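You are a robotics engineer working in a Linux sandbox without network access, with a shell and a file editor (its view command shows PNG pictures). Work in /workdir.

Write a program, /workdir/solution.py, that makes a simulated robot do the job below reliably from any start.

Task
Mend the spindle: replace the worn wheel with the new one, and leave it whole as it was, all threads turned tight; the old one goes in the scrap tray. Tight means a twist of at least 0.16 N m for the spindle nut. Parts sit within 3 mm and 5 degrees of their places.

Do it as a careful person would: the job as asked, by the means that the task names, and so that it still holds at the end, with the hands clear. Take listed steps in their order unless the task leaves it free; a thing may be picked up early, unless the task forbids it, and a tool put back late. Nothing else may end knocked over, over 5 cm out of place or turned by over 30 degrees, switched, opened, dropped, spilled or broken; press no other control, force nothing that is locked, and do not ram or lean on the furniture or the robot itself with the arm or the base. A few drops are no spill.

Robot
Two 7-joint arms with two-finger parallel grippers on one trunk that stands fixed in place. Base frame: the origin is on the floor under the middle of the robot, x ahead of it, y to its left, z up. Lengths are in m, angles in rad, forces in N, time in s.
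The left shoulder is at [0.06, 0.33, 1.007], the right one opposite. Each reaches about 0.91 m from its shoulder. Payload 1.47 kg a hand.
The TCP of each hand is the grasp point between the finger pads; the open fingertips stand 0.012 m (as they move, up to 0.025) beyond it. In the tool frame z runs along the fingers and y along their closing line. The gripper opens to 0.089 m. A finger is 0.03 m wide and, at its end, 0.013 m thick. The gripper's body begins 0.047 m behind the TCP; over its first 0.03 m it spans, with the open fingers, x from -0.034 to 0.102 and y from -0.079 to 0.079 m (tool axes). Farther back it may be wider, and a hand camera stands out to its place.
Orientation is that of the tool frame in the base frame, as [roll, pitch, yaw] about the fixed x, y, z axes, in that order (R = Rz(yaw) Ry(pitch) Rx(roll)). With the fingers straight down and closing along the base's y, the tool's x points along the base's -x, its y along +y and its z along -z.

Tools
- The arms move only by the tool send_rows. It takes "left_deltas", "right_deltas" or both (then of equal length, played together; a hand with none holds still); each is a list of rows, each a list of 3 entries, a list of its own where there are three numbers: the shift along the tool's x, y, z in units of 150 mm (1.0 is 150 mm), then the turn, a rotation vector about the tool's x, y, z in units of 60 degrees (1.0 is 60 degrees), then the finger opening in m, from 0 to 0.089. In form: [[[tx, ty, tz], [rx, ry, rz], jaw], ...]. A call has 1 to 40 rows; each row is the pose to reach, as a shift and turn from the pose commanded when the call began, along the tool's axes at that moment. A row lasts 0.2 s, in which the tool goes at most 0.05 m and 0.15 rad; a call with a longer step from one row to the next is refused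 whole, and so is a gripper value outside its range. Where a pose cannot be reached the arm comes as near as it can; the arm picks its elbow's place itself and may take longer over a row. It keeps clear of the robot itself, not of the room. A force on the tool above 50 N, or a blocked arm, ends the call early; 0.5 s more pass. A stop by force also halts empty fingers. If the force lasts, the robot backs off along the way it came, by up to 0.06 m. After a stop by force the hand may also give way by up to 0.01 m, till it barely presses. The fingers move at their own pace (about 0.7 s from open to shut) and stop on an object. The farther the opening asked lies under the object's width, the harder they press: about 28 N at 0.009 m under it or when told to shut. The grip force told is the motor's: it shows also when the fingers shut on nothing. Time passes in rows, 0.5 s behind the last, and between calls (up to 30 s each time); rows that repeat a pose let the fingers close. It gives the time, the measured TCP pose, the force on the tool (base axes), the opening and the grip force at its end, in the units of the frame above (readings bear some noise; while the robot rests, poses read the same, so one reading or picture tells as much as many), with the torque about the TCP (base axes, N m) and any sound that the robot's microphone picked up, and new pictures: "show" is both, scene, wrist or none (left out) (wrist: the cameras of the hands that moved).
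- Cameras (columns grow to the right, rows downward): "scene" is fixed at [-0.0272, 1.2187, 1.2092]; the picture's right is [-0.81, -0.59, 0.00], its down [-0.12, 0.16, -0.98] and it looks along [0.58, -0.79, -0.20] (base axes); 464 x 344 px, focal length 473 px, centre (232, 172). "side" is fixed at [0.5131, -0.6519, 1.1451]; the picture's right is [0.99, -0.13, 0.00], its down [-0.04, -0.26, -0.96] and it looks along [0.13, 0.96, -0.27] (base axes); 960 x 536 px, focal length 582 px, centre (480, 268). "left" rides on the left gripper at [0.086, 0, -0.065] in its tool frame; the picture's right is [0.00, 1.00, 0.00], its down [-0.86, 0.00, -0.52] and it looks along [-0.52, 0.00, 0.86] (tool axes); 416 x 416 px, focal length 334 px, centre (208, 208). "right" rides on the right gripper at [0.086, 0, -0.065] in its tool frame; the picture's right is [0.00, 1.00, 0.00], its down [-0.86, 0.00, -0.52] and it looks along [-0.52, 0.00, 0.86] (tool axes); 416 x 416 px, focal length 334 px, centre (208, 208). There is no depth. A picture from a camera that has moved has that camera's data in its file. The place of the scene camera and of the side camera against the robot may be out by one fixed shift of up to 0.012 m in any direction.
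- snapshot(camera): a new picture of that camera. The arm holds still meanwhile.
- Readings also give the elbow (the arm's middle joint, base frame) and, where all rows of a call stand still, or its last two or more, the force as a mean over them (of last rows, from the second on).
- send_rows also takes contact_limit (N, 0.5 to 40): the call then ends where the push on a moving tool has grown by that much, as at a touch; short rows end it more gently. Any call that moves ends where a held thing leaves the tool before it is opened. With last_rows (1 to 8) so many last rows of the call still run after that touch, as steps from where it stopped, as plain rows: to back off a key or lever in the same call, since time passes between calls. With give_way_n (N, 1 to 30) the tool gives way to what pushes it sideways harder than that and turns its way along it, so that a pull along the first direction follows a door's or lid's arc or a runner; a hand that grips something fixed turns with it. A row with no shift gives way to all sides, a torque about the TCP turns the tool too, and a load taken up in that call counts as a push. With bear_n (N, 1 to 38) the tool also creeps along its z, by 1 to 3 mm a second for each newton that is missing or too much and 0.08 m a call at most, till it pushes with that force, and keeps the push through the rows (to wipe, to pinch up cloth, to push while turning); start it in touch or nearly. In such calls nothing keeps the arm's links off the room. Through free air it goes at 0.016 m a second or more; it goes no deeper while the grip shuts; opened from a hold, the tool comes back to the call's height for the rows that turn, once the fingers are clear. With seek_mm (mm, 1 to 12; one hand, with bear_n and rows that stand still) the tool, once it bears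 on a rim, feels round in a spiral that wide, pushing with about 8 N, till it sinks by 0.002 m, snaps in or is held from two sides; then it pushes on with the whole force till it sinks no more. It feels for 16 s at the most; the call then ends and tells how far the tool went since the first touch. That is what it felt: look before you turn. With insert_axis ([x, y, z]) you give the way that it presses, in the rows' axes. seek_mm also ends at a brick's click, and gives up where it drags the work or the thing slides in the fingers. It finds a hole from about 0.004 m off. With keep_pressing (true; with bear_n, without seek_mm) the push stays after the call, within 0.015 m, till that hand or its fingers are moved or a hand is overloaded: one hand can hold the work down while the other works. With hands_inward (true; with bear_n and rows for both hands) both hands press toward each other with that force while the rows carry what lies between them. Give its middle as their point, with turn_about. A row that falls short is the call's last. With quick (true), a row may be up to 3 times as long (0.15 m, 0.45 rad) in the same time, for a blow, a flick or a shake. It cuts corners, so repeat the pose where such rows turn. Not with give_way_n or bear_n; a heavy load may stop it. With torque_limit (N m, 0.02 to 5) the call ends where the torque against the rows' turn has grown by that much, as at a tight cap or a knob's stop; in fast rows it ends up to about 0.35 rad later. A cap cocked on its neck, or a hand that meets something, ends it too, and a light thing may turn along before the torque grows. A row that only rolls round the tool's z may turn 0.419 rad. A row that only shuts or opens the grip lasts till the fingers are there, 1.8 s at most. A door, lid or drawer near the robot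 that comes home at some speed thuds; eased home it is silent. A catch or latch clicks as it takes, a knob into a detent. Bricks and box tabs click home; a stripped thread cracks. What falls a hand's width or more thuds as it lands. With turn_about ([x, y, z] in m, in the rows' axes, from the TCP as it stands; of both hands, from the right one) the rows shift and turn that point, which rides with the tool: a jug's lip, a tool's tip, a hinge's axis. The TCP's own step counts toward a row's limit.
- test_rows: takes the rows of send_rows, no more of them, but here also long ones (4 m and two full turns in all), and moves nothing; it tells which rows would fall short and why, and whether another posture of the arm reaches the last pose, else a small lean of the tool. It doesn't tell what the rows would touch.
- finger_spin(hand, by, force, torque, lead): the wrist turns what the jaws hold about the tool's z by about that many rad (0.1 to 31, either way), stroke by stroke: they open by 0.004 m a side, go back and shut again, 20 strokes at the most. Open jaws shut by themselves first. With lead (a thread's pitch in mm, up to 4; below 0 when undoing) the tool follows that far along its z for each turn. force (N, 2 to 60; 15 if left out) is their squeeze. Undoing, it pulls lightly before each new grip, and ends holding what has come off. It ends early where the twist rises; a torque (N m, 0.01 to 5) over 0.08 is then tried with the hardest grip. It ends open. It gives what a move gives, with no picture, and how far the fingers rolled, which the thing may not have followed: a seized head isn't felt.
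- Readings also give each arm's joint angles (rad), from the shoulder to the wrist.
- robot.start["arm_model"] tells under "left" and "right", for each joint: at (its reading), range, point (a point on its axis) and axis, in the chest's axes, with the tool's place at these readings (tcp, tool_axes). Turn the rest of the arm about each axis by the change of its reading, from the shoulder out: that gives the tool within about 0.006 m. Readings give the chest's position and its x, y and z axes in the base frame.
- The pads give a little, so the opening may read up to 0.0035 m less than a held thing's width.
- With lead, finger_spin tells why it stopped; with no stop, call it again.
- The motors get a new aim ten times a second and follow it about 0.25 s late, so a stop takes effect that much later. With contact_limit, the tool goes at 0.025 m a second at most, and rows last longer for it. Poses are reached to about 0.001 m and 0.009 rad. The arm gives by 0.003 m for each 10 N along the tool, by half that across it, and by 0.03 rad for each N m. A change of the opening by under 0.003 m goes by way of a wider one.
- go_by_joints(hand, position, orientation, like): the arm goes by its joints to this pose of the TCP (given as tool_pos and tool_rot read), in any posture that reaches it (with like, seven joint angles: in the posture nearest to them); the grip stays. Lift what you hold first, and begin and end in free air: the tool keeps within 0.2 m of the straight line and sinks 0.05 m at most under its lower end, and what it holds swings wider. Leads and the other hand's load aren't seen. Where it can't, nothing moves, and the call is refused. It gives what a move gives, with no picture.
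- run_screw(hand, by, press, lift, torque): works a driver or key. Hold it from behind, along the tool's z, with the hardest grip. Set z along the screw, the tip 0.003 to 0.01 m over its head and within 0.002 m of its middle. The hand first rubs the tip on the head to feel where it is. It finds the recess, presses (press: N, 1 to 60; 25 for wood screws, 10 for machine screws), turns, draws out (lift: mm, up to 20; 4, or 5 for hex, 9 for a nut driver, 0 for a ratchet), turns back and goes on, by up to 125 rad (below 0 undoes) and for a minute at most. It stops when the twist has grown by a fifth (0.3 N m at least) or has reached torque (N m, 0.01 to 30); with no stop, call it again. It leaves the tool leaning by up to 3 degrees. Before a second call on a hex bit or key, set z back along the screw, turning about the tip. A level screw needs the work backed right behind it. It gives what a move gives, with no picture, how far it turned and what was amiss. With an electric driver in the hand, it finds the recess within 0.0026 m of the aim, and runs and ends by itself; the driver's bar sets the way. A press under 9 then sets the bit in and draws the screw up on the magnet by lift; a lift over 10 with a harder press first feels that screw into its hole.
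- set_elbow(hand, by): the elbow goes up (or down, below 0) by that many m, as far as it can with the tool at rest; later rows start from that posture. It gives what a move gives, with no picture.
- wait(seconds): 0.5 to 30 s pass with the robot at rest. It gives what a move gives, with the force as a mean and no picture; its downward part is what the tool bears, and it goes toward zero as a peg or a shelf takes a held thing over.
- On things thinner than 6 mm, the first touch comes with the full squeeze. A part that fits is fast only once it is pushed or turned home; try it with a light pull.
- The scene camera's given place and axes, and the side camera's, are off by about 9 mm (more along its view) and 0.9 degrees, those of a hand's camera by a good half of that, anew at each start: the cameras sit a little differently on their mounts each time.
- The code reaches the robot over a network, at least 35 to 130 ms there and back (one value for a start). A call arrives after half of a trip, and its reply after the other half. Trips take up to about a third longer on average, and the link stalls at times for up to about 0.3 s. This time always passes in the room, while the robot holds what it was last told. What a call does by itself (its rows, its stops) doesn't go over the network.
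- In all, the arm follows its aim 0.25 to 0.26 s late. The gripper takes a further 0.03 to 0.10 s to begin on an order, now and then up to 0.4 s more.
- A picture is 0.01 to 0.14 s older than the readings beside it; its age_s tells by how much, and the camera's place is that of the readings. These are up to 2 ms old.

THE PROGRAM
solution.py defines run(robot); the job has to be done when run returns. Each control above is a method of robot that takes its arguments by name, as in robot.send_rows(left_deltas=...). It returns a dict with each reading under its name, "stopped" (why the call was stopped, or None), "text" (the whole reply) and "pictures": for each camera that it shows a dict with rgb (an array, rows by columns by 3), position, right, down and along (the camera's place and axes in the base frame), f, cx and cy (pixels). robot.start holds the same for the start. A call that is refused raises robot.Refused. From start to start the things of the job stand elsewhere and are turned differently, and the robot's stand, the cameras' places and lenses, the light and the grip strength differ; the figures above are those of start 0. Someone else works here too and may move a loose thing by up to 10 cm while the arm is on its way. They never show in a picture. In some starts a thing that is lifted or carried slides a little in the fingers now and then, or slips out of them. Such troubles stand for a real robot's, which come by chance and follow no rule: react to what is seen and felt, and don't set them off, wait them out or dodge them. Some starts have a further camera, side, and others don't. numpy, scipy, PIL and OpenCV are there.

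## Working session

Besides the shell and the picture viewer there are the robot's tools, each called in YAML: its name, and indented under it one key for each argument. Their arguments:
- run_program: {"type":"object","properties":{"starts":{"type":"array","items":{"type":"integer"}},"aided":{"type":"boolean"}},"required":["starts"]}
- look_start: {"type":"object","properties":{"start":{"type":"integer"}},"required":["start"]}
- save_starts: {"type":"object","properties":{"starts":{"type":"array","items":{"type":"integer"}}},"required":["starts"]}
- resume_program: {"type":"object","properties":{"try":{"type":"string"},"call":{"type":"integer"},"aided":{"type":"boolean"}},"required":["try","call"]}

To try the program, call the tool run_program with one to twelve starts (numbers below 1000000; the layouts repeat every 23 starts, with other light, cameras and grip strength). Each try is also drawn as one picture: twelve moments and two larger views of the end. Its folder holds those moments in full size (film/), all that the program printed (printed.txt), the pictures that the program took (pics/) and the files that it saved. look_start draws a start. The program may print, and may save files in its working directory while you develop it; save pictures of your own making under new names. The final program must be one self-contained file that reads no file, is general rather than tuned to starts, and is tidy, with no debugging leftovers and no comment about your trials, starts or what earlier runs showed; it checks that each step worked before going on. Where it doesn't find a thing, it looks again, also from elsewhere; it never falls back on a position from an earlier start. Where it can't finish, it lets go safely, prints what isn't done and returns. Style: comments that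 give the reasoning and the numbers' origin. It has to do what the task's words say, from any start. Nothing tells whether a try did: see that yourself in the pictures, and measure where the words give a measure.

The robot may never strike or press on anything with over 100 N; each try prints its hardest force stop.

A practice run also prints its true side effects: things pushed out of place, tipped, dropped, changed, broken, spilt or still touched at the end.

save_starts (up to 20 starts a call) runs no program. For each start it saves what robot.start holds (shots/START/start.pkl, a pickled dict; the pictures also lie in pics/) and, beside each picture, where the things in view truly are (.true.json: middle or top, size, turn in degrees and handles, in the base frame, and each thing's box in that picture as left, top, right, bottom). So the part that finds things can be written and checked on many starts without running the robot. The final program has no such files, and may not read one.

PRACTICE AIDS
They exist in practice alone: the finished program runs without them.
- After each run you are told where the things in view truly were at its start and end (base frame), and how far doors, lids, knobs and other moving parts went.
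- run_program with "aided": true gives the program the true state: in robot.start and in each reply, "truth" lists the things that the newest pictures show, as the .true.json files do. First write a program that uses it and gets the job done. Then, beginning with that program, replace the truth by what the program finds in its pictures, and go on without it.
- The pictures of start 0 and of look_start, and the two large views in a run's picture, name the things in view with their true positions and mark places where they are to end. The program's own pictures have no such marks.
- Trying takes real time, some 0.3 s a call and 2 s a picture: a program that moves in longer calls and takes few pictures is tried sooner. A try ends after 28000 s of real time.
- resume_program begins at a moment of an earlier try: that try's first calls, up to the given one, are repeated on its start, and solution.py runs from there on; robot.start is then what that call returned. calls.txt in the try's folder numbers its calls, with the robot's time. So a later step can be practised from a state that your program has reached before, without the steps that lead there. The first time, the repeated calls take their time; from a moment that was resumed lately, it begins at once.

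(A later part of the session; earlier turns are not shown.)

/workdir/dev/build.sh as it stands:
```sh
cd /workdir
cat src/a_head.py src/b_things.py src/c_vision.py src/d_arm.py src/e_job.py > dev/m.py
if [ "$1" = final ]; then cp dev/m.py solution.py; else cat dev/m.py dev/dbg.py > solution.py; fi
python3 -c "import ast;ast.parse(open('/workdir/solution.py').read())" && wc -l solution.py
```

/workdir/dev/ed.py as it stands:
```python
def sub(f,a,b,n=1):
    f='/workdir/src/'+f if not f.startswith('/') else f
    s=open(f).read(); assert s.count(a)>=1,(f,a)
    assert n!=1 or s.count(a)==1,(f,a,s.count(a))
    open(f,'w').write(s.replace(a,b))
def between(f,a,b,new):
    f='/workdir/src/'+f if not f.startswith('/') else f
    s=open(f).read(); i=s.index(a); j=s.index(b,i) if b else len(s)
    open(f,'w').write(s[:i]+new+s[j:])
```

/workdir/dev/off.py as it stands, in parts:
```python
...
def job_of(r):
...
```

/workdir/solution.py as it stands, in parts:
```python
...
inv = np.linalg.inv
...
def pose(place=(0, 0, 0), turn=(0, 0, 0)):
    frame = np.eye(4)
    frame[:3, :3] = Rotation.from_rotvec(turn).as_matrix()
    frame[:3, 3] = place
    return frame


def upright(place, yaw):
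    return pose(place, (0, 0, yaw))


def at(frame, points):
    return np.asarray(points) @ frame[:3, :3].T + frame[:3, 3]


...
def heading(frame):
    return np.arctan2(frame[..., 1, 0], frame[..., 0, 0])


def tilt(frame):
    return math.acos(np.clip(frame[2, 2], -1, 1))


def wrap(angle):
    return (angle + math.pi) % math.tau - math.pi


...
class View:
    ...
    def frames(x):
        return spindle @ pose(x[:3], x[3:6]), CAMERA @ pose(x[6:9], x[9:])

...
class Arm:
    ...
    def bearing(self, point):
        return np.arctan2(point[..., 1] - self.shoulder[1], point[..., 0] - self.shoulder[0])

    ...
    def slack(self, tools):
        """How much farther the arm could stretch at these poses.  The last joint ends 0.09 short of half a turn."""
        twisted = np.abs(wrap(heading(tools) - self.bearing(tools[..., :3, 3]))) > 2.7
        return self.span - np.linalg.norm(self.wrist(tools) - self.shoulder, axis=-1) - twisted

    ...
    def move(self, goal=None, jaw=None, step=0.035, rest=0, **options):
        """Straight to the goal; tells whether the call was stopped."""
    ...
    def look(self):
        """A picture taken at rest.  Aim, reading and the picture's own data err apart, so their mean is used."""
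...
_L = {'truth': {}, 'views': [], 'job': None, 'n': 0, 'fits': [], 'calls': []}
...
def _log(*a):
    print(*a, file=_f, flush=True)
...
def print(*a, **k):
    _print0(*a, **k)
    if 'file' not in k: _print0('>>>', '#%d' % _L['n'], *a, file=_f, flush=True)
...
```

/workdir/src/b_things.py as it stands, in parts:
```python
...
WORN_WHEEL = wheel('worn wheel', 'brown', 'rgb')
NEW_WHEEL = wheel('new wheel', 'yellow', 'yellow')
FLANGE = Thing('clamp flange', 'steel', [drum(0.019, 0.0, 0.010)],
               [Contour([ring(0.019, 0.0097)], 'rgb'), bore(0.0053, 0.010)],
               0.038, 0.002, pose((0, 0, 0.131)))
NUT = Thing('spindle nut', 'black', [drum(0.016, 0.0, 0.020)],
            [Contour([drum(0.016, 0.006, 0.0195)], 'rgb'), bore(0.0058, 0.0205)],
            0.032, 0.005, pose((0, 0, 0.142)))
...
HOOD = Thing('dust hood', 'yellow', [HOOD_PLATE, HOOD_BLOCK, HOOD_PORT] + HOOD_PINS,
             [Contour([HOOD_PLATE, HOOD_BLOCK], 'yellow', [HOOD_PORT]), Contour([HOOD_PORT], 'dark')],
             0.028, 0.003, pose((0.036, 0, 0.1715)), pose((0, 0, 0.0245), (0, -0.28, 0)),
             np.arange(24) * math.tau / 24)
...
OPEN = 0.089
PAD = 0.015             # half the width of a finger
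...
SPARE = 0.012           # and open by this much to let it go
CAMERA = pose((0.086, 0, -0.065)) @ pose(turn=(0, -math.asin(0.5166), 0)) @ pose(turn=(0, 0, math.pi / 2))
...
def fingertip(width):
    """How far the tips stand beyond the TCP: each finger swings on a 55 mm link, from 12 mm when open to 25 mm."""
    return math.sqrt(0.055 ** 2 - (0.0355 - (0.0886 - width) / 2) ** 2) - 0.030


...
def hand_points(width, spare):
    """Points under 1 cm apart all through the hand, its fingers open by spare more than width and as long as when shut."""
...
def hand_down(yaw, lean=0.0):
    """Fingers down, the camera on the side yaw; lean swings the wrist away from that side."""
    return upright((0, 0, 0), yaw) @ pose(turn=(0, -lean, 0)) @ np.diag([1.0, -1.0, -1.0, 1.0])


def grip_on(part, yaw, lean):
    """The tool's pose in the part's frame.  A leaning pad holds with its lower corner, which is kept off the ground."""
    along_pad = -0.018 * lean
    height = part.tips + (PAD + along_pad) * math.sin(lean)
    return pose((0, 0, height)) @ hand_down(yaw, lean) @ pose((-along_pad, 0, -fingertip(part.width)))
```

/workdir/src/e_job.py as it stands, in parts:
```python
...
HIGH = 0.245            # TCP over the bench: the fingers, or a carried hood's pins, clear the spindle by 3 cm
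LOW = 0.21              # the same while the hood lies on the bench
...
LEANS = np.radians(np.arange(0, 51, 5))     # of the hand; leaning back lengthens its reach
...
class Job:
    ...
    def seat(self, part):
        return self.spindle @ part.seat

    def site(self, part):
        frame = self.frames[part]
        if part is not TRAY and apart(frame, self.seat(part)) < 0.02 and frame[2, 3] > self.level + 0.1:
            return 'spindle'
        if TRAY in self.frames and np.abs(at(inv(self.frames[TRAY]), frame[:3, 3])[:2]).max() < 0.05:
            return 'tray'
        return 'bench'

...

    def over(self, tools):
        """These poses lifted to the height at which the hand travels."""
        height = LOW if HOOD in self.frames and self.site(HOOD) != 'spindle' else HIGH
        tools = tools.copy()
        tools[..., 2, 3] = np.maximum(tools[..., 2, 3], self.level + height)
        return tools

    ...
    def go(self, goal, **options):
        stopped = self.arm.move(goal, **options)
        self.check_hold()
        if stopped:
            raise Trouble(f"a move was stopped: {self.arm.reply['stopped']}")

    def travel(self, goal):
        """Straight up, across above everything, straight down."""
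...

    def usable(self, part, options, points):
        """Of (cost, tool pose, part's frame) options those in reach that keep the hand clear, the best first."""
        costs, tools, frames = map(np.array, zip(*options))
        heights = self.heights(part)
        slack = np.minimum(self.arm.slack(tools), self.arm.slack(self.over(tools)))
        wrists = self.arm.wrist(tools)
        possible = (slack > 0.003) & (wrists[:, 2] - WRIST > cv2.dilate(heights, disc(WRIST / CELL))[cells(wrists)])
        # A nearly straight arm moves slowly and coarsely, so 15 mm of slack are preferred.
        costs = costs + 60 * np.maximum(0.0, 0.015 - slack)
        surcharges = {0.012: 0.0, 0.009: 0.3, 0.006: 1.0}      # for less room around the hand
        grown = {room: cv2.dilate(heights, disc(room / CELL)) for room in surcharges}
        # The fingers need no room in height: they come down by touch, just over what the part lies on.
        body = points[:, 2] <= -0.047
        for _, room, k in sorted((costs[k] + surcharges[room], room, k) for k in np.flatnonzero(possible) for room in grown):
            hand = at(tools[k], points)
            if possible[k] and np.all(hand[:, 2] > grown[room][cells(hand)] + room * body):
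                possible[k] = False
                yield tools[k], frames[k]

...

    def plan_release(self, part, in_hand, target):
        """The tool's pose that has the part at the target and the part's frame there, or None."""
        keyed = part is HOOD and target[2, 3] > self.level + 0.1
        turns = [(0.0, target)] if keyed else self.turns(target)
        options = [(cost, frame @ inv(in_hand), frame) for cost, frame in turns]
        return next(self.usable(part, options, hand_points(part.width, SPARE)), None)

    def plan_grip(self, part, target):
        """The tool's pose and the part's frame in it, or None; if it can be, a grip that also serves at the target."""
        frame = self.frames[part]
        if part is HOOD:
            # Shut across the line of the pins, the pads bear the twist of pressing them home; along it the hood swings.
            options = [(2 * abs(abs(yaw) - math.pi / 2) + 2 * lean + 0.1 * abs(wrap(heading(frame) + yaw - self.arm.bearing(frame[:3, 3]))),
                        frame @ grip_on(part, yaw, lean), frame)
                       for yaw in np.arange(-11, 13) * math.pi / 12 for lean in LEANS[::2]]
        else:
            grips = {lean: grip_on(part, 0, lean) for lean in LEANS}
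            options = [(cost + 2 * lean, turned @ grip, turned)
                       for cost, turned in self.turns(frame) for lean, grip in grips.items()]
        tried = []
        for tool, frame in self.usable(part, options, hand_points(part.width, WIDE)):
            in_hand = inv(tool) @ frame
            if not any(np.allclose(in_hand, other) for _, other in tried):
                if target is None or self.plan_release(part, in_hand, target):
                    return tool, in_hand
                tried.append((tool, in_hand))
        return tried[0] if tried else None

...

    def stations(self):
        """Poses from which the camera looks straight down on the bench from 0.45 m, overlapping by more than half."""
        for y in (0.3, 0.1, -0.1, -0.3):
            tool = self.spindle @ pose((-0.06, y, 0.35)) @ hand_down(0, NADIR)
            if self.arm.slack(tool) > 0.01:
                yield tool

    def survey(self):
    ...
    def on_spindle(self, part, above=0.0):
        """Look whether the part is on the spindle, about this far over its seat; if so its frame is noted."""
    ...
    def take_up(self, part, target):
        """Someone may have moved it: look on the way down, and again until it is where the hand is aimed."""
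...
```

View /workdir/v/a.png

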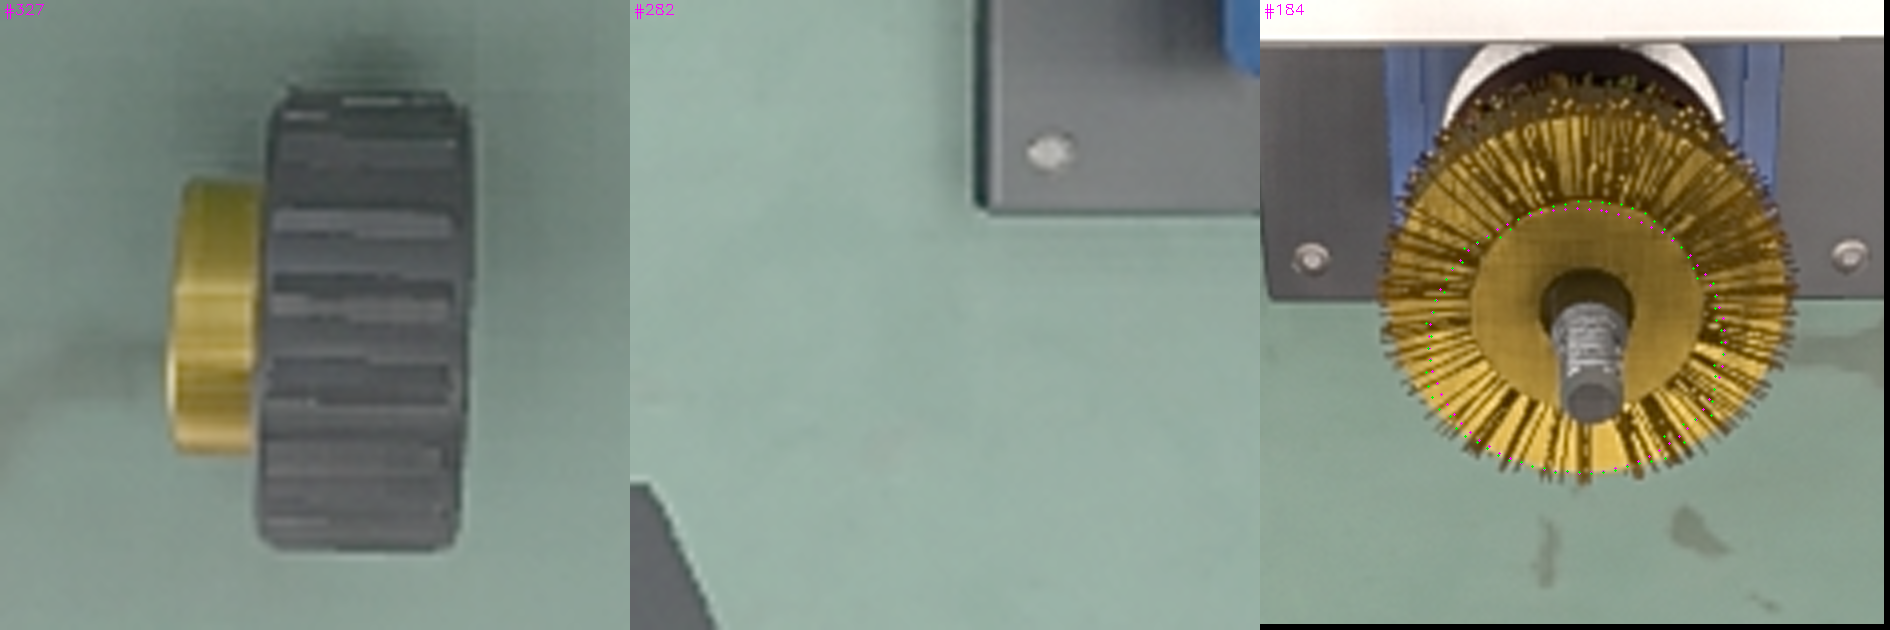

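```bash
cd /workdir && python3 - <<'E'
import sys; sys.path.insert(0,'dev')
from ed import *
between('b_things.py','def grip_on(',None,'''def grip_on(part, yaw, lean):
    """The tool's pose in the part's frame.  A leaning pad holds with its lower corner, which stays over the part's foot."""
    corner = np.interp(lean, (0, math.pi / 4, math.pi / 2), (-PAD, -0.001, 0.009))
    return upright((0, 0, part.tips), yaw) @ pose((corner, 0, 0)) @ hand_down(0, lean) @ pose((PAD, 0, -fingertip(part.width)))


''')
sub('e_job.py','''    def over(self, tools):
        """These poses lifted to the height at which the hand travels."""
        height = LOW if HOOD in self.frames and self.site(HOOD) != 'spindle' else HIGH
''','''    def over(self, tools, part=None):
        """These poses lifted to the height at which the hand travels."""
        height = LOW if part is not HOOD and HOOD in self.frames and self.site(HOOD) != 'spindle' else HIGH
''')
sub('e_job.py','self.arm.slack(self.over(tools)))','self.arm.slack(self.over(tools, part)))')
sub('e_job.py','def usable(self, part, options, points):','def usable(self, part, options, points, reserve=0.003):')
sub('e_job.py','(slack > 0.003)','(slack > reserve)')
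sub('e_job.py','def plan_release(self, part, in_hand, target):','def plan_release(self, part, in_hand, target, reserve=0.0):')
sub('e_job.py','hand_points(part.width, SPARE)), None)','hand_points(part.width, SPARE), reserve), None)')
sub('e_job.py','self.plan_release(part, in_hand, target):\n                    return','self.plan_release(part, in_hand, target, 0.012):\n                    return')
between('e_job.py','            # Shut across the line of the pins','        else:\n            grips','''            # Pressed home, the hood swings in the fingers unless they shut well across the line of its pins.
            options = [(4 * max(0.0, 1.0 - abs(yaw)) + 0.3 * abs(yaw) + 2 * lean, frame @ grip_on(part, yaw, lean), frame)
                       for yaw in np.arange(-11, 13) * math.pi / 12 for lean in LEANS]
''')
sub('e_job.py','''    def stations(self):''','''    def facing(self, point, offset):
        """The tool's pose that has the camera at this offset from a point and looking at it."""
        along = -np.asarray(offset) / np.linalg.norm(offset)
        right = np.cross(along, (point - self.arm.shoulder) * (1, 1, 0))
        right /= np.linalg.norm(right)
        camera = pose(point + offset)
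        camera[:3, :3] = np.array([right, np.cross(along, right), along]).T
        return camera @ inv(CAMERA)

    def around(self, point):
        """Poses from which the camera sees a point from three or four sides, some 25 degrees off the vertical."""
        for yaw in self.arm.bearing(point) + np.radians([90, 180, 270, 0]):
            offset = (0.15 * math.cos(yaw), 0.15 * math.sin(yaw), self.level + 0.35 - point[2])
            tool = self.over(self.facing(point, offset))
            if self.arm.slack(tool) > 0.005:
                yield tool

    def stations(self):''')
E
bash dev/build.sh; cat > dev/x_drop.py <<'E'

# ---- practice: drop each part near the spindle and record how it lands
import random as _rd
def _run0(robot):
    job = Job(robot); job.survey(); a = job.arm
    rng = _rd.Random(hash(tuple(robot.start['left_tool_pos'])) % 100000)
    _L['drops'] = []
    for part in (HOOD, NUT, FLANGE, WORN_WHEEL, NEW_WHEEL):
        try: job.take_up(part, None)
        except Trouble as e:
            _log('trouble', e); 
            if part in job.frames: break
            a.move(job.over(a.aim), jaw=OPEN)
            if job.on_spindle(part): job.take_up(part, None)
            else: continue
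        ang = rng.choice((-1, 1)) * rng.uniform(1.2, 2.2); r = rng.uniform(0.02, 0.075) if rng.random() < 0.8 else rng.uniform(0.1, 0.2)
        d = job.spindle[:3, :3] @ (math.cos(ang), math.sin(ang), 0)
        try:
            job.go(job.over(a.aim))
            if part is NEW_WHEEL: job.travel(job.over(job.spindle @ hand_down(0, 0.1)))
            job.go(pose(d * (r - 0.015)) @ a.aim)
            a.move(pose(d * 0.03) @ a.aim, jaw=OPEN, step=0.015)
        except Trouble as e: a.move(jaw=OPEN)
        job.held = None
        robot.wait(seconds=3)
        n0 = len(_L['views']); _L['truth'].pop(part.name, None)
        for tool in job.stations(): a.move(job.over(a.aim)); a.move(tool); a.look()
        t = _L['truth'].get(part.name); n1 = len(_L['views'])
        if t is None:
            for c in robot.start['pictures']:
                if c in ('scene', 'side'): robot.snapshot(camera=c)
            t = _L['truth'].get(part.name)
        if t is None: _log('DROP', part.name, 'r %.3f' % r, 'LOST'); continue
        p = np.array(t['centre']); q = at(inv(job.spindle), p)
        _log('DROP', part.name, 'r %.3f' % r, (q * 1000).round(), 'tilt', t['tilt'], 'yaw', t['yaw'])
        if p[2] > 0.7:
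            for tool in job.around(p): a.move(tool); a.look()
        _L['drops'].append(dict(name=part.name, truth=t, far=(n0, n1), near=(n1, len(_L['views'])), known={k.name: f for k, f in job.frames.items()}))
        _pk.dump(_L['drops'], open('drops.pkl', 'wb'))
        if q[2] > 0.11 and part is not NEW_WHEEL:
            if part is HOOD or t['tilt'] > 5 or math.hypot(*q[:2]) > 0.005: break
            job.frames[part] = job.seat(part); break
        if part is HOOD and t['tilt'] < 20: job.frames[HOOD] = upright((*p[:2], 0.74), math.radians(t['yaw'] + 90)) @ pose((0.023, 0, 0)) @ HOOD.rest
E
cat dev/x_drop.py >> solution.py; cat > /tmp/p.py <<'E'
import sys; sys.path.insert(0,'/workdir/dev')
from off import *
for r in ('021_start13','021_start3','021_start7'):
    j,D,V=job_of(r); sp=j.spindle
    def sh(tool): return 'yaw %.0f lean %.0f slack %.0f'%(np.degrees(wrap(heading(tool)-heading(sp))),180-np.degrees(tilt(tool)),j.arm.slack(tool)*1000)
    g=j.plan_grip(HOOD,None); print(sh(g[0]))
    j.frames[HOOD]=sp@pose((-0.03,0.3*(1-2*(r[-2:]=='13')),0))@HOOD.rest; j.frames.pop(NEW_WHEEL)
    g=j.plan_grip(HOOD,j.seat(HOOD)); print(' ',sh(g[0]), sh(j.plan_release(HOOD,g[1],j.seat(HOOD))[0]), [sh(t) for t in j.around(sp[:3,3])])
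    C=D['calls']; print(' elbow z',[round(c[3][j.arm.hand+'_elbow'][2],2) for c in C[::12] if j.arm.hand+'_elbow' in c[3]])
E
python3 /tmp/p.py
```

```text
1271 solution.py
yaw 60 lean 5 slack 44
  yaw 62 lean 19 slack 364 yaw 60 lean 5 slack 44 ['yaw 62 lean 38 slack 171', 'yaw 49 lean 54 slack 382', 'yaw 35 lean 38 slack 171']
 elbow z [1.28, 1.29, 1.2, 1.09, 0.96, 1.06, 1.04, 1.08, 1.03, 0.99, 1.12, 1.13, 1.14, 1.19, 1.13]
yaw -60 lean 5 slack 27
  yaw -62 lean 19 slack 142 yaw -60 lean 5 slack 27 ['yaw 6 lean 38 slack 173', 'yaw -7 lean 54 slack 385', 'yaw -20 lean 38 slack 173']
 elbow z [1.26, 1.26, 1.21, 1.2, 1.22, 1.2, 1.28, 1.22, 1.16, 1.17, 1.2, 1.22, 1.21, 1.22, 1.2, 1.22, 1.13, 1.1, 1.12, 1.14, 1.18, 1.17, 1.18, 1.18, 1.14, 1.14, 1.23]
yaw -60 lean 10 slack 36
  yaw -63 lean 23 slack 164 yaw -60 lean 10 slack 36 ['yaw 2 lean 38 slack 166', 'yaw -11 lean 54 slack 377', 'yaw -25 lean 38 slack 166']
 elbow z [1.26, 1.26, 1.2, 1.19, 1.19, 1.19, 1.22, 1.22, 1.13, 1.21, 1.2, 1.24, 1.2, 1.18, 1.13, 1.1, 1.09, 1.11, 1.12, 1.13, 1.18, 1.17, 1.17, 1.18, 1.14, 1.18, 1.12]
```

run_program:
  starts: [23,24,25,26,28,29,30,34,36,38,39,40]
  aided: true

```text
start 23: the program ran to its end; ended at 510 s after 239 calls; force stops 0; side effects: rh worn was dropped, not set down; rh hood was dropped, not set down; rh front was dropped, not set down; rh wheel was dropped, not set down; picture: runs/022_start23/film.png
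truly, at the start (base frame, m): backing flange middle [0.705, 0.25, 0.82], turned -90.0 degrees; sanding drum middle [0.705, 0.25, 0.834], turned -90.0 degrees; new wheel middle [0.629, 0.422, 0.748], turned 120.0 degrees; clamp flange middle [0.705, 0.25, 0.876], turned -90.0 degrees; spindle nut middle [0.705, 0.25, 0.892], turned -90.0 degrees; dust hood middle [0.718, 0.25, 0.909], turned -90.0 degrees; worn wheel middle [0.705, 0.25, 0.863], turned -90.0 degrees; scrap top [0.645, -0.05, 0.744], turned -90.0 degrees
truly, at the end (base frame, m): backing flange middle [0.705, 0.25, 0.82], turned -90.0 degrees; sanding drum middle [0.705, 0.25, 0.834], turned -90.0 degrees; new wheel middle [0.61, 0.057, 0.748], turned -29.0 degrees; clamp flange middle [0.743, 0.388, 0.745], turned -90.0 degrees; spindle nut middle [0.706, 0.186, 0.758], turned -92.0 degrees; dust hood middle [0.729, 0.053, 0.767], turned -124.0 degrees; worn wheel middle [0.513, 0.079, 0.748], turned 51.0 degrees; scrap top [0.645, -0.05, 0.744], turned -90.0 degrees; scrap tray middle [0.645, -0.05, 0.755], turned -90.0 degrees

start 24: the program ran to its end; ended at 519 s after 242 calls; force stops 0; side effects: rh nut on the floor; rh worn was dropped, not set down; rh front was dropped, not set down; rh wheel was dropped, not set down; rh hood was dropped, not set down; picture: runs/022_start24/film.png
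truly, at the start (base frame, m): backing flange middle [0.705, 0.2, 0.82], turned -90.0 degrees; sanding drum middle [0.705, 0.2, 0.834], turned -90.0 degrees; spacer middle [0.705, 0.2, 0.849], turned -90.0 degrees; new wheel middle [0.62, 0.335, 0.748], turned -51.0 degrees; clamp flange middle [0.705, 0.2, 0.876], turned -90.0 degrees; spindle nut middle [0.705, 0.2, 0.892], turned -90.0 degrees; dust hood middle [0.718, 0.2, 0.909], turned -90.0 degrees; worn wheel middle [0.705, 0.2, 0.863], turned -90.0 degrees; scrap top [0.645, -0.1, 0.744], turned -90.0 degrees
truly, at the end (base frame, m): backing flange middle [0.705, 0.2, 0.82], turned -90.0 degrees; sanding drum middle [0.705, 0.2, 0.834], turned -90.0 degrees; spacer middle [0.705, 0.2, 0.849], turned -90.0 degrees; new wheel middle [0.723, 0.309, 0.748], turned 134.0 degrees; clamp flange middle [0.582, 0.302, 0.745], turned -156.0 degrees; spindle nut middle [0.666, 0.89, 0.014], turned -161.0 degrees; dust hood middle [0.535, 0.354, 0.755], turned -124.0 degrees; worn wheel middle [0.689, 0.396, 0.748], turned -101.0 degrees; scrap top [0.645, -0.1, 0.744], turned -90.0 degrees; leaflet middle [0.961, 0.305, 0.873], turned -93.0 degrees; scrap tray middle [0.645, -0.1, 0.755], turned -90.0 degrees

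start 25: the program ran to its end; ended at 441 s after 182 calls; force stops 0; side effects: rh nut on the floor; rh hood on the floor; rh worn is still touched; rh worn was dropped, not set down; rh hood was dropped, not set down; rh front was dropped, not set down; picture: runs/022_start25/film.png
truly, at the start (base frame, m): backing flange middle [0.705, 0.2, 0.82], turned -90.0 degrees; sanding drum middle [0.705, 0.2, 0.834], turned -90.0 degrees; spacer middle [0.705, 0.2, 0.849], turned -90.0 degrees; new wheel middle [0.738, 0.378, 0.748], turned -133.0 degrees; clamp flange middle [0.705, 0.2, 0.876], turned -90.0 degrees; spindle nut middle [0.705, 0.2, 0.892], turned -90.0 degrees; dust hood middle [0.718, 0.2, 0.909], turned -90.0 degrees; worn wheel middle [0.705, 0.2, 0.863], turned -90.0 degrees; scrap top [0.645, -0.1, 0.744], turned -90.0 degrees
truly, at the end (base frame, m): backing flange middle [0.705, 0.2, 0.82], turned -90.0 degrees; sanding drum middle [0.705, 0.2, 0.834], turned -90.0 degrees; spacer middle [0.705, 0.2, 0.849], turned -90.0 degrees; new wheel middle [0.739, 0.377, 0.748], turned -133.0 degrees; clamp flange middle [0.728, 0.126, 0.753], turned 141.0 degrees; spindle nut middle [-2.104, 0.666, 0.016], turned 41.0 degrees; dust hood middle [0.065, -0.465, 0.045], turned 52.0 degrees; worn wheel middle [0.709, 0.428, 0.748], turned -140.0 degrees; scrap top [0.645, -0.1, 0.744], turned -90.0 degrees; leaflet middle [1.053, 0.174, 0.873], turned -89.0 degrees

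start 26: the program ran to its end; ended at 498 s after 233 calls; force stops 0; side effects: rh worn was dropped, not set down; rh wheel was dropped, not set down; rh hood was dropped, not set down; picture: runs/022_start26/film.png
truly, at the start (base frame, m): backing flange middle [0.705, 0.25, 0.82], turned -90.0 degrees; sanding drum middle [0.705, 0.25, 0.834], turned -90.0 degrees; new wheel middle [0.629, 0.395, 0.748], turned 121.0 degrees; clamp flange middle [0.705, 0.25, 0.876], turned -90.0 degrees; spindle nut middle [0.705, 0.25, 0.892], turned -90.0 degrees; dust hood middle [0.718, 0.25, 0.909], turned -90.0 degrees; worn wheel middle [0.705, 0.25, 0.863], turned -90.0 degrees; scrap top [0.645, -0.05, 0.744], turned -90.0 degrees
truly, at the end (base frame, m): backing flange middle [0.705, 0.25, 0.82], turned -90.0 degrees; sanding drum middle [0.705, 0.25, 0.834], turned -90.0 degrees; spacer middle [0.705, 0.25, 0.849], turned -90.0 degrees; new wheel middle [0.802, -0.121, 0.748], turned -40.0 degrees; clamp flange middle [0.828, 0.198, 0.745], turned -72.0 degrees; spindle nut middle [0.702, 0.043, 0.75], turned -87.0 degrees; dust hood middle [0.559, 0.063, 0.755], turned -157.0 degrees; worn wheel middle [0.514, 0.108, 0.769], turned 14.0 degrees; scrap top [0.645, -0.053, 0.744], turned -91.0 degrees; scrap tray middle [0.645, -0.053, 0.755], turned -91.0 degrees

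start 28: the program ran to its end; ended at 409 s after 192 calls; force stops 0; side effects: rh worn on the floor; rh worn was dropped, not set down; rh wheel was dropped, not set down; rh front was dropped, not set down; picture: runs/022_start28/film.png
truly, at the start (base frame, m): backing flange middle [0.711, -0.286, 0.82], turned -135.0 degrees; sanding drum middle [0.711, -0.286, 0.834], turned -135.0 degrees; spacer middle [0.711, -0.286, 0.849], turned -135.0 degrees; new wheel middle [0.863, -0.062, 0.748], turned 102.0 degrees; clamp flange middle [0.711, -0.286, 0.876], turned -135.0 degrees; spindle nut middle [0.711, -0.286, 0.892], turned -135.0 degrees; dust hood middle [0.72, -0.295, 0.909], turned -135.0 degrees; worn wheel middle [0.711, -0.286, 0.863], turned -135.0 degrees; scrap top [0.456, -0.456, 0.744], turned -135.0 degrees
truly, at the end (base frame, m):

start 29: the program ran to its end; ended at 451 s after 223 calls; force stops 0; side effects: rh wheel on the floor; rh worn was dropped, not set down; rh front was dropped, not set down; rh wheel was dropped, not set down; rh hood was dropped, not set down; picture: runs/022_start29/film.png
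truly, at the start (base frame, m): backing flange middle [0.705, 0.25, 0.82], turned -90.0 degrees; sanding drum middle [0.705, 0.25, 0.834], turned -90.0 degrees; new wheel middle [0.586, 0.352, 0.748], turned -52.0 degrees; clamp flange middle [0.705, 0.25, 0.876], turned -90.0 degrees; spindle nut middle [0.705, 0.25, 0.892], turned -90.0 degrees; dust hood middle [0.718, 0.25, 0.909], turned -90.0 degrees; worn wheel middle [0.705, 0.25, 0.863], turned -90.0 degrees; scrap top [0.645, -0.05, 0.744], turned -90.0 degrees
truly, at the end (base frame, m): backing flange middle [0.705, 0.25, 0.82], turned -90.0 degrees; sanding drum middle [0.705, 0.25, 0.834], turned -90.0 degrees; spacer middle [0.705, 0.25, 0.849], turned -90.0 degrees; new wheel middle [-1.807, 6.029, 0.008], turned 53.0 degrees; clamp flange middle [0.693, 0.312, 0.753], turned 123.0 degrees; spindle nut middle [0.695, 0.6, 0.75], turned 92.0 degrees; dust hood middle [0.562, 0.113, 0.767], turned 0.0 degrees; worn wheel middle [0.714, 0.143, 0.748], turned -90.0 degrees; scrap top [0.645, -0.05, 0.744], turned -90.0 degrees; scrap tray middle [0.645, -0.05, 0.755], turned -90.0 degrees

start 30: the program ran to its end; ended at 489 s after 229 calls; force stops 0; side effects: rh worn was dropped, not set down; picture: runs/022_start30/film.png
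truly, at the start (base frame, m): backing flange middle [0.705, 0.2, 0.82], turned -90.0 degrees; sanding drum middle [0.705, 0.2, 0.834], turned -90.0 degrees; spacer middle [0.705, 0.2, 0.849], turned -90.0 degrees; new wheel middle [0.676, 0.416, 0.748], turned 100.0 degrees; clamp flange middle [0.705, 0.2, 0.876], turned -90.0 degrees; spindle nut middle [0.705, 0.2, 0.892], turned -90.0 degrees; dust hood middle [0.718, 0.2, 0.909], turned -90.0 degrees; worn wheel middle [0.705, 0.2, 0.863], turned -90.0 degrees; scrap top [0.645, -0.1, 0.744], turned -90.0 degrees
truly, at the end (base frame, m): backing flange middle [0.705, 0.2, 0.82], turned -90.0 degrees; sanding drum middle [0.705, 0.2, 0.834], turned -90.0 degrees; spacer middle [0.705, 0.2, 0.849], turned -90.0 degrees; new wheel middle [0.675, 0.415, 0.748], turned 110.0 degrees; clamp flange middle [0.719, 0.285, 0.75], turned 31.0 degrees; spindle nut middle [0.715, 0.001, 0.75], turned 90.0 degrees; dust hood middle [0.75, 0.533, 0.755], turned 155.0 degrees; worn wheel middle [0.727, 0.104, 0.753], turned 90.0 degrees; scrap top [0.645, -0.1, 0.744], turned -90.0 degrees; leaflet middle [0.956, 0.305, 0.873], turned -85.0 degrees

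start 34: the program ran to its end; ended at 527 s after 245 calls; force stops 0; side effects: rh worn was dropped, not set down; rh front was dropped, not set down; rh hood was dropped, not set down; rh wheel was dropped, not set down; picture: runs/022_start34/film.png
truly, at the start (base frame, m): backing flange middle [0.705, 0.2, 0.82], turned -90.0 degrees; sanding drum middle [0.705, 0.2, 0.834], turned -90.0 degrees; spacer middle [0.705, 0.2, 0.849], turned -90.0 degrees; new wheel middle [0.581, 0.342, 0.748], turned 21.0 degrees; clamp flange middle [0.705, 0.2, 0.876], turned -90.0 degrees; spindle nut middle [0.705, 0.2, 0.892], turned -90.0 degrees; dust hood middle [0.718, 0.2, 0.909], turned -90.0 degrees; worn wheel middle [0.705, 0.2, 0.863], turned -90.0 degrees; scrap top [0.645, -0.1, 0.744], turned -90.0 degrees
truly, at the end (base frame, m): backing flange middle [0.705, 0.2, 0.82], turned -90.0 degrees; sanding drum middle [0.705, 0.2, 0.834], turned -90.0 degrees; spacer middle [0.705, 0.2, 0.849], turned -90.0 degrees; new wheel middle [0.648, 0.037, 0.748], turned -91.0 degrees; clamp flange middle [0.699, 0.145, 0.753], turned -87.0 degrees; spindle nut middle [0.588, -0.018, 0.75], turned -164.0 degrees; dust hood middle [0.723, 0.044, 0.785], turned 54.0 degrees; worn wheel middle [0.737, 0.432, 0.748], turned -95.0 degrees; scrap top [0.645, -0.102, 0.744], turned -90.0 degrees; scrap tray middle [0.645, -0.102, 0.755], turned -90.0 degrees

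start 36: the program ran to its end; ended at 116 s after 81 calls; force stops 1, the hardest at 50 N; side effects: none; picture: runs/022_start36/film.png
truly, at the start (base frame, m): backing flange middle [0.711, -0.286, 0.82], turned -135.0 degrees; sanding drum middle [0.711, -0.286, 0.834], turned -135.0 degrees; spacer middle [0.711, -0.286, 0.849], turned -135.0 degrees; new wheel middle [0.882, -0.285, 0.748], turned -138.0 degrees; clamp flange middle [0.711, -0.286, 0.876], turned -135.0 degrees; spindle nut middle [0.711, -0.286, 0.892], turned -135.0 degrees; dust hood middle [0.72, -0.295, 0.909], turned -135.0 degrees; worn wheel middle [0.711, -0.286, 0.863], turned -135.0 degrees; scrap top [0.456, -0.456, 0.744], turned -135.0 degrees
truly, at the end (base frame, m): backing flange middle [0.711, -0.286, 0.82], turned -135.0 degrees; sanding drum middle [0.711, -0.286, 0.834], turned -135.0 degrees; spacer middle [0.711, -0.286, 0.849], turned -135.0 degrees; new wheel middle [0.882, -0.285, 0.748], turned -138.0 degrees; clamp flange middle [0.711, -0.286, 0.876], turned -135.0 degrees; spindle nut middle [0.711, -0.286, 0.892], turned -135.0 degrees; dust hood middle [0.719, -0.284, 0.905], turned -145.0 degrees; worn wheel middle [0.711, -0.286, 0.863], turned -135.0 degrees; scrap top [0.456, -0.456, 0.744], turned -135.0 degrees; scrap tray middle [0.456, -0.456, 0.755], turned -135.0 degrees; leaflet middle [0.9, -0.592, 0.873], turned -141.0 degrees
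Traceback (most recent call last):
  File "solution.py", line 1266, in run
    try: _run0(_Proxy(robot))
         ~~~~~^^^^^^^^^^^^^^^
  File "solution.py", line 1280, in _run0
    try: job.take_up(part, None)
         ~~~~~~~~~~~^^^^^^^^^^^^
  File "solution.py", line 1219, in w
    out = fn(self, *a, **k)
  File "solution.py", line 958, in take_up
    return self.unscrew()
           ~~~~~~~~~~~~^^
  File "solution.py", line 936, in unscrew
    raise GiveUp('the spindle nut does not come off')
<run_path>.GiveUp: the spindle nut does not come off

start 38: the program ran to its end; ended at 495 s after 239 calls; force stops 0; side effects: rh worn was dropped, not set down; rh hood was dropped, not set down; rh wheel was dropped, not set down; rh front was dropped, not set down; picture: runs/022_start38/film.png
truly, at the start (base frame, m): backing flange middle [0.705, 0.2, 0.82], turned -90.0 degrees; sanding drum middle [0.705, 0.2, 0.834], turned -90.0 degrees; spacer middle [0.705, 0.2, 0.849], turned -90.0 degrees; new wheel middle [0.774, 0.328, 0.748], turned 131.0 degrees; clamp flange middle [0.705, 0.2, 0.876], turned -90.0 degrees; spindle nut middle [0.705, 0.2, 0.892], turned -90.0 degrees; dust hood middle [0.718, 0.2, 0.909], turned -90.0 degrees; worn wheel middle [0.705, 0.2, 0.863], turned -90.0 degrees; scrap top [0.645, -0.1, 0.744], turned -90.0 degrees
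truly, at the end (base frame, m): backing flange middle [0.705, 0.2, 0.82], turned -90.0 degrees; sanding drum middle [0.705, 0.2, 0.834], turned -90.0 degrees; spacer middle [0.705, 0.2, 0.849], turned -90.0 degrees; new wheel middle [0.751, 0.091, 0.748], turned -52.0 degrees; clamp flange middle [0.662, 0.09, 0.745], turned -52.0 degrees; spindle nut middle [0.632, 0.386, 0.75], turned 78.0 degrees; dust hood middle [0.666, 0.379, 0.785], turned 151.0 degrees; worn wheel middle [0.675, 0.057, 0.754], turned 36.0 degrees; scrap top [0.645, -0.1, 0.744], turned -90.0 degrees; scrap tray middle [0.645, -0.1, 0.755], turned -90.0 degrees; leaflet middle [1.015, 0.167, 0.873], turned -90.0 degrees

start 39: the program ran to its end; ended at 460 s after 205 calls; force stops 0; side effects: rh worn was dropped, not set down; rh front was dropped, not set down; rh hood was dropped, not set down; picture: runs/022_start39/film.png
truly, at the start (base frame, m): backing flange middle [0.705, 0.2, 0.82], turned -90.0 degrees; sanding drum middle [0.705, 0.2, 0.834], turned -90.0 degrees; spacer middle [0.705, 0.2, 0.849], turned -90.0 degrees; new wheel middle [0.683, 0.343, 0.748], turned 145.0 degrees; clamp flange middle [0.705, 0.2, 0.876], turned -90.0 degrees; spindle nut middle [0.705, 0.2, 0.892], turned -90.0 degrees; dust hood middle [0.718, 0.2, 0.909], turned -90.0 degrees; worn wheel middle [0.705, 0.2, 0.863], turned -90.0 degrees; scrap top [0.645, -0.1, 0.744], turned -90.0 degrees
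truly, at the end (base frame, m): backing flange middle [0.705, 0.2, 0.82], turned -90.0 degrees; sanding drum middle [0.705, 0.2, 0.834], turned -90.0 degrees; spacer middle [0.705, 0.2, 0.849], turned -90.0 degrees; new wheel middle [0.682, 0.344, 0.748], turned 144.0 degrees; clamp flange middle [0.714, 0.32, 0.754], turned -161.0 degrees; spindle nut middle [0.611, 0.487, 0.756], turned 130.0 degrees; dust hood middle [0.625, 0.3, 0.786], turned 124.0 degrees; worn wheel middle [0.567, -0.001, 0.748], turned -117.0 degrees; scrap top [0.645, -0.106, 0.744], turned -87.0 degrees; leaflet middle [0.982, 0.214, 0.873], turned -83.0 degrees

start 40: the program ran to its end; ended at 499 s after 241 calls; force stops 0; side effects: rh worn was dropped, not set down; rh front was dropped, not set down; rh hood was dropped, not set down; picture: runs/022_start40/film.png
truly, at the start (base frame, m): backing flange middle [0.705, 0.2, 0.82], turned -90.0 degrees; sanding drum middle [0.705, 0.2, 0.834], turned -90.0 degrees; spacer middle [0.705, 0.2, 0.849], turned -90.0 degrees; new wheel middle [0.612, 0.408, 0.748], turned 44.0 degrees; clamp flange middle [0.705, 0.2, 0.876], turned -90.0 degrees; spindle nut middle [0.705, 0.2, 0.892], turned -90.0 degrees; dust hood middle [0.718, 0.2, 0.909], turned -90.0 degrees; worn wheel middle [0.705, 0.2, 0.863], turned -90.0 degrees; scrap top [0.645, -0.1, 0.744], turned -90.0 degrees; scrap tray middle [0.645, -0.1, 0.755], turned -90.0 degrees
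truly, at the end (base frame, m): backing flange middle [0.705, 0.2, 0.82], turned -90.0 degrees; sanding drum middle [0.705, 0.2, 0.834], turned -90.0 degrees; spacer middle [0.705, 0.2, 0.849], turned -90.0 degrees; new wheel middle [0.611, 0.409, 0.748], turned 45.0 degrees; clamp flange middle [0.765, 0.353, 0.745], turned -64.0 degrees; spindle nut middle [0.779, 0.423, 0.756], turned 19.0 degrees; dust hood middle [0.64, 0.456, 0.76], turned 173.0 degrees; worn wheel middle [0.723, 0.326, 0.748], turned 171.0 degrees; scrap top [0.645, -0.1, 0.744], turned -90.0 degrees; leaflet middle [0.982, 0.334, 0.873], turned -85.0 degrees; scrap tray middle [0.645, -0.1, 0.755], turned -90.0 degrees
```

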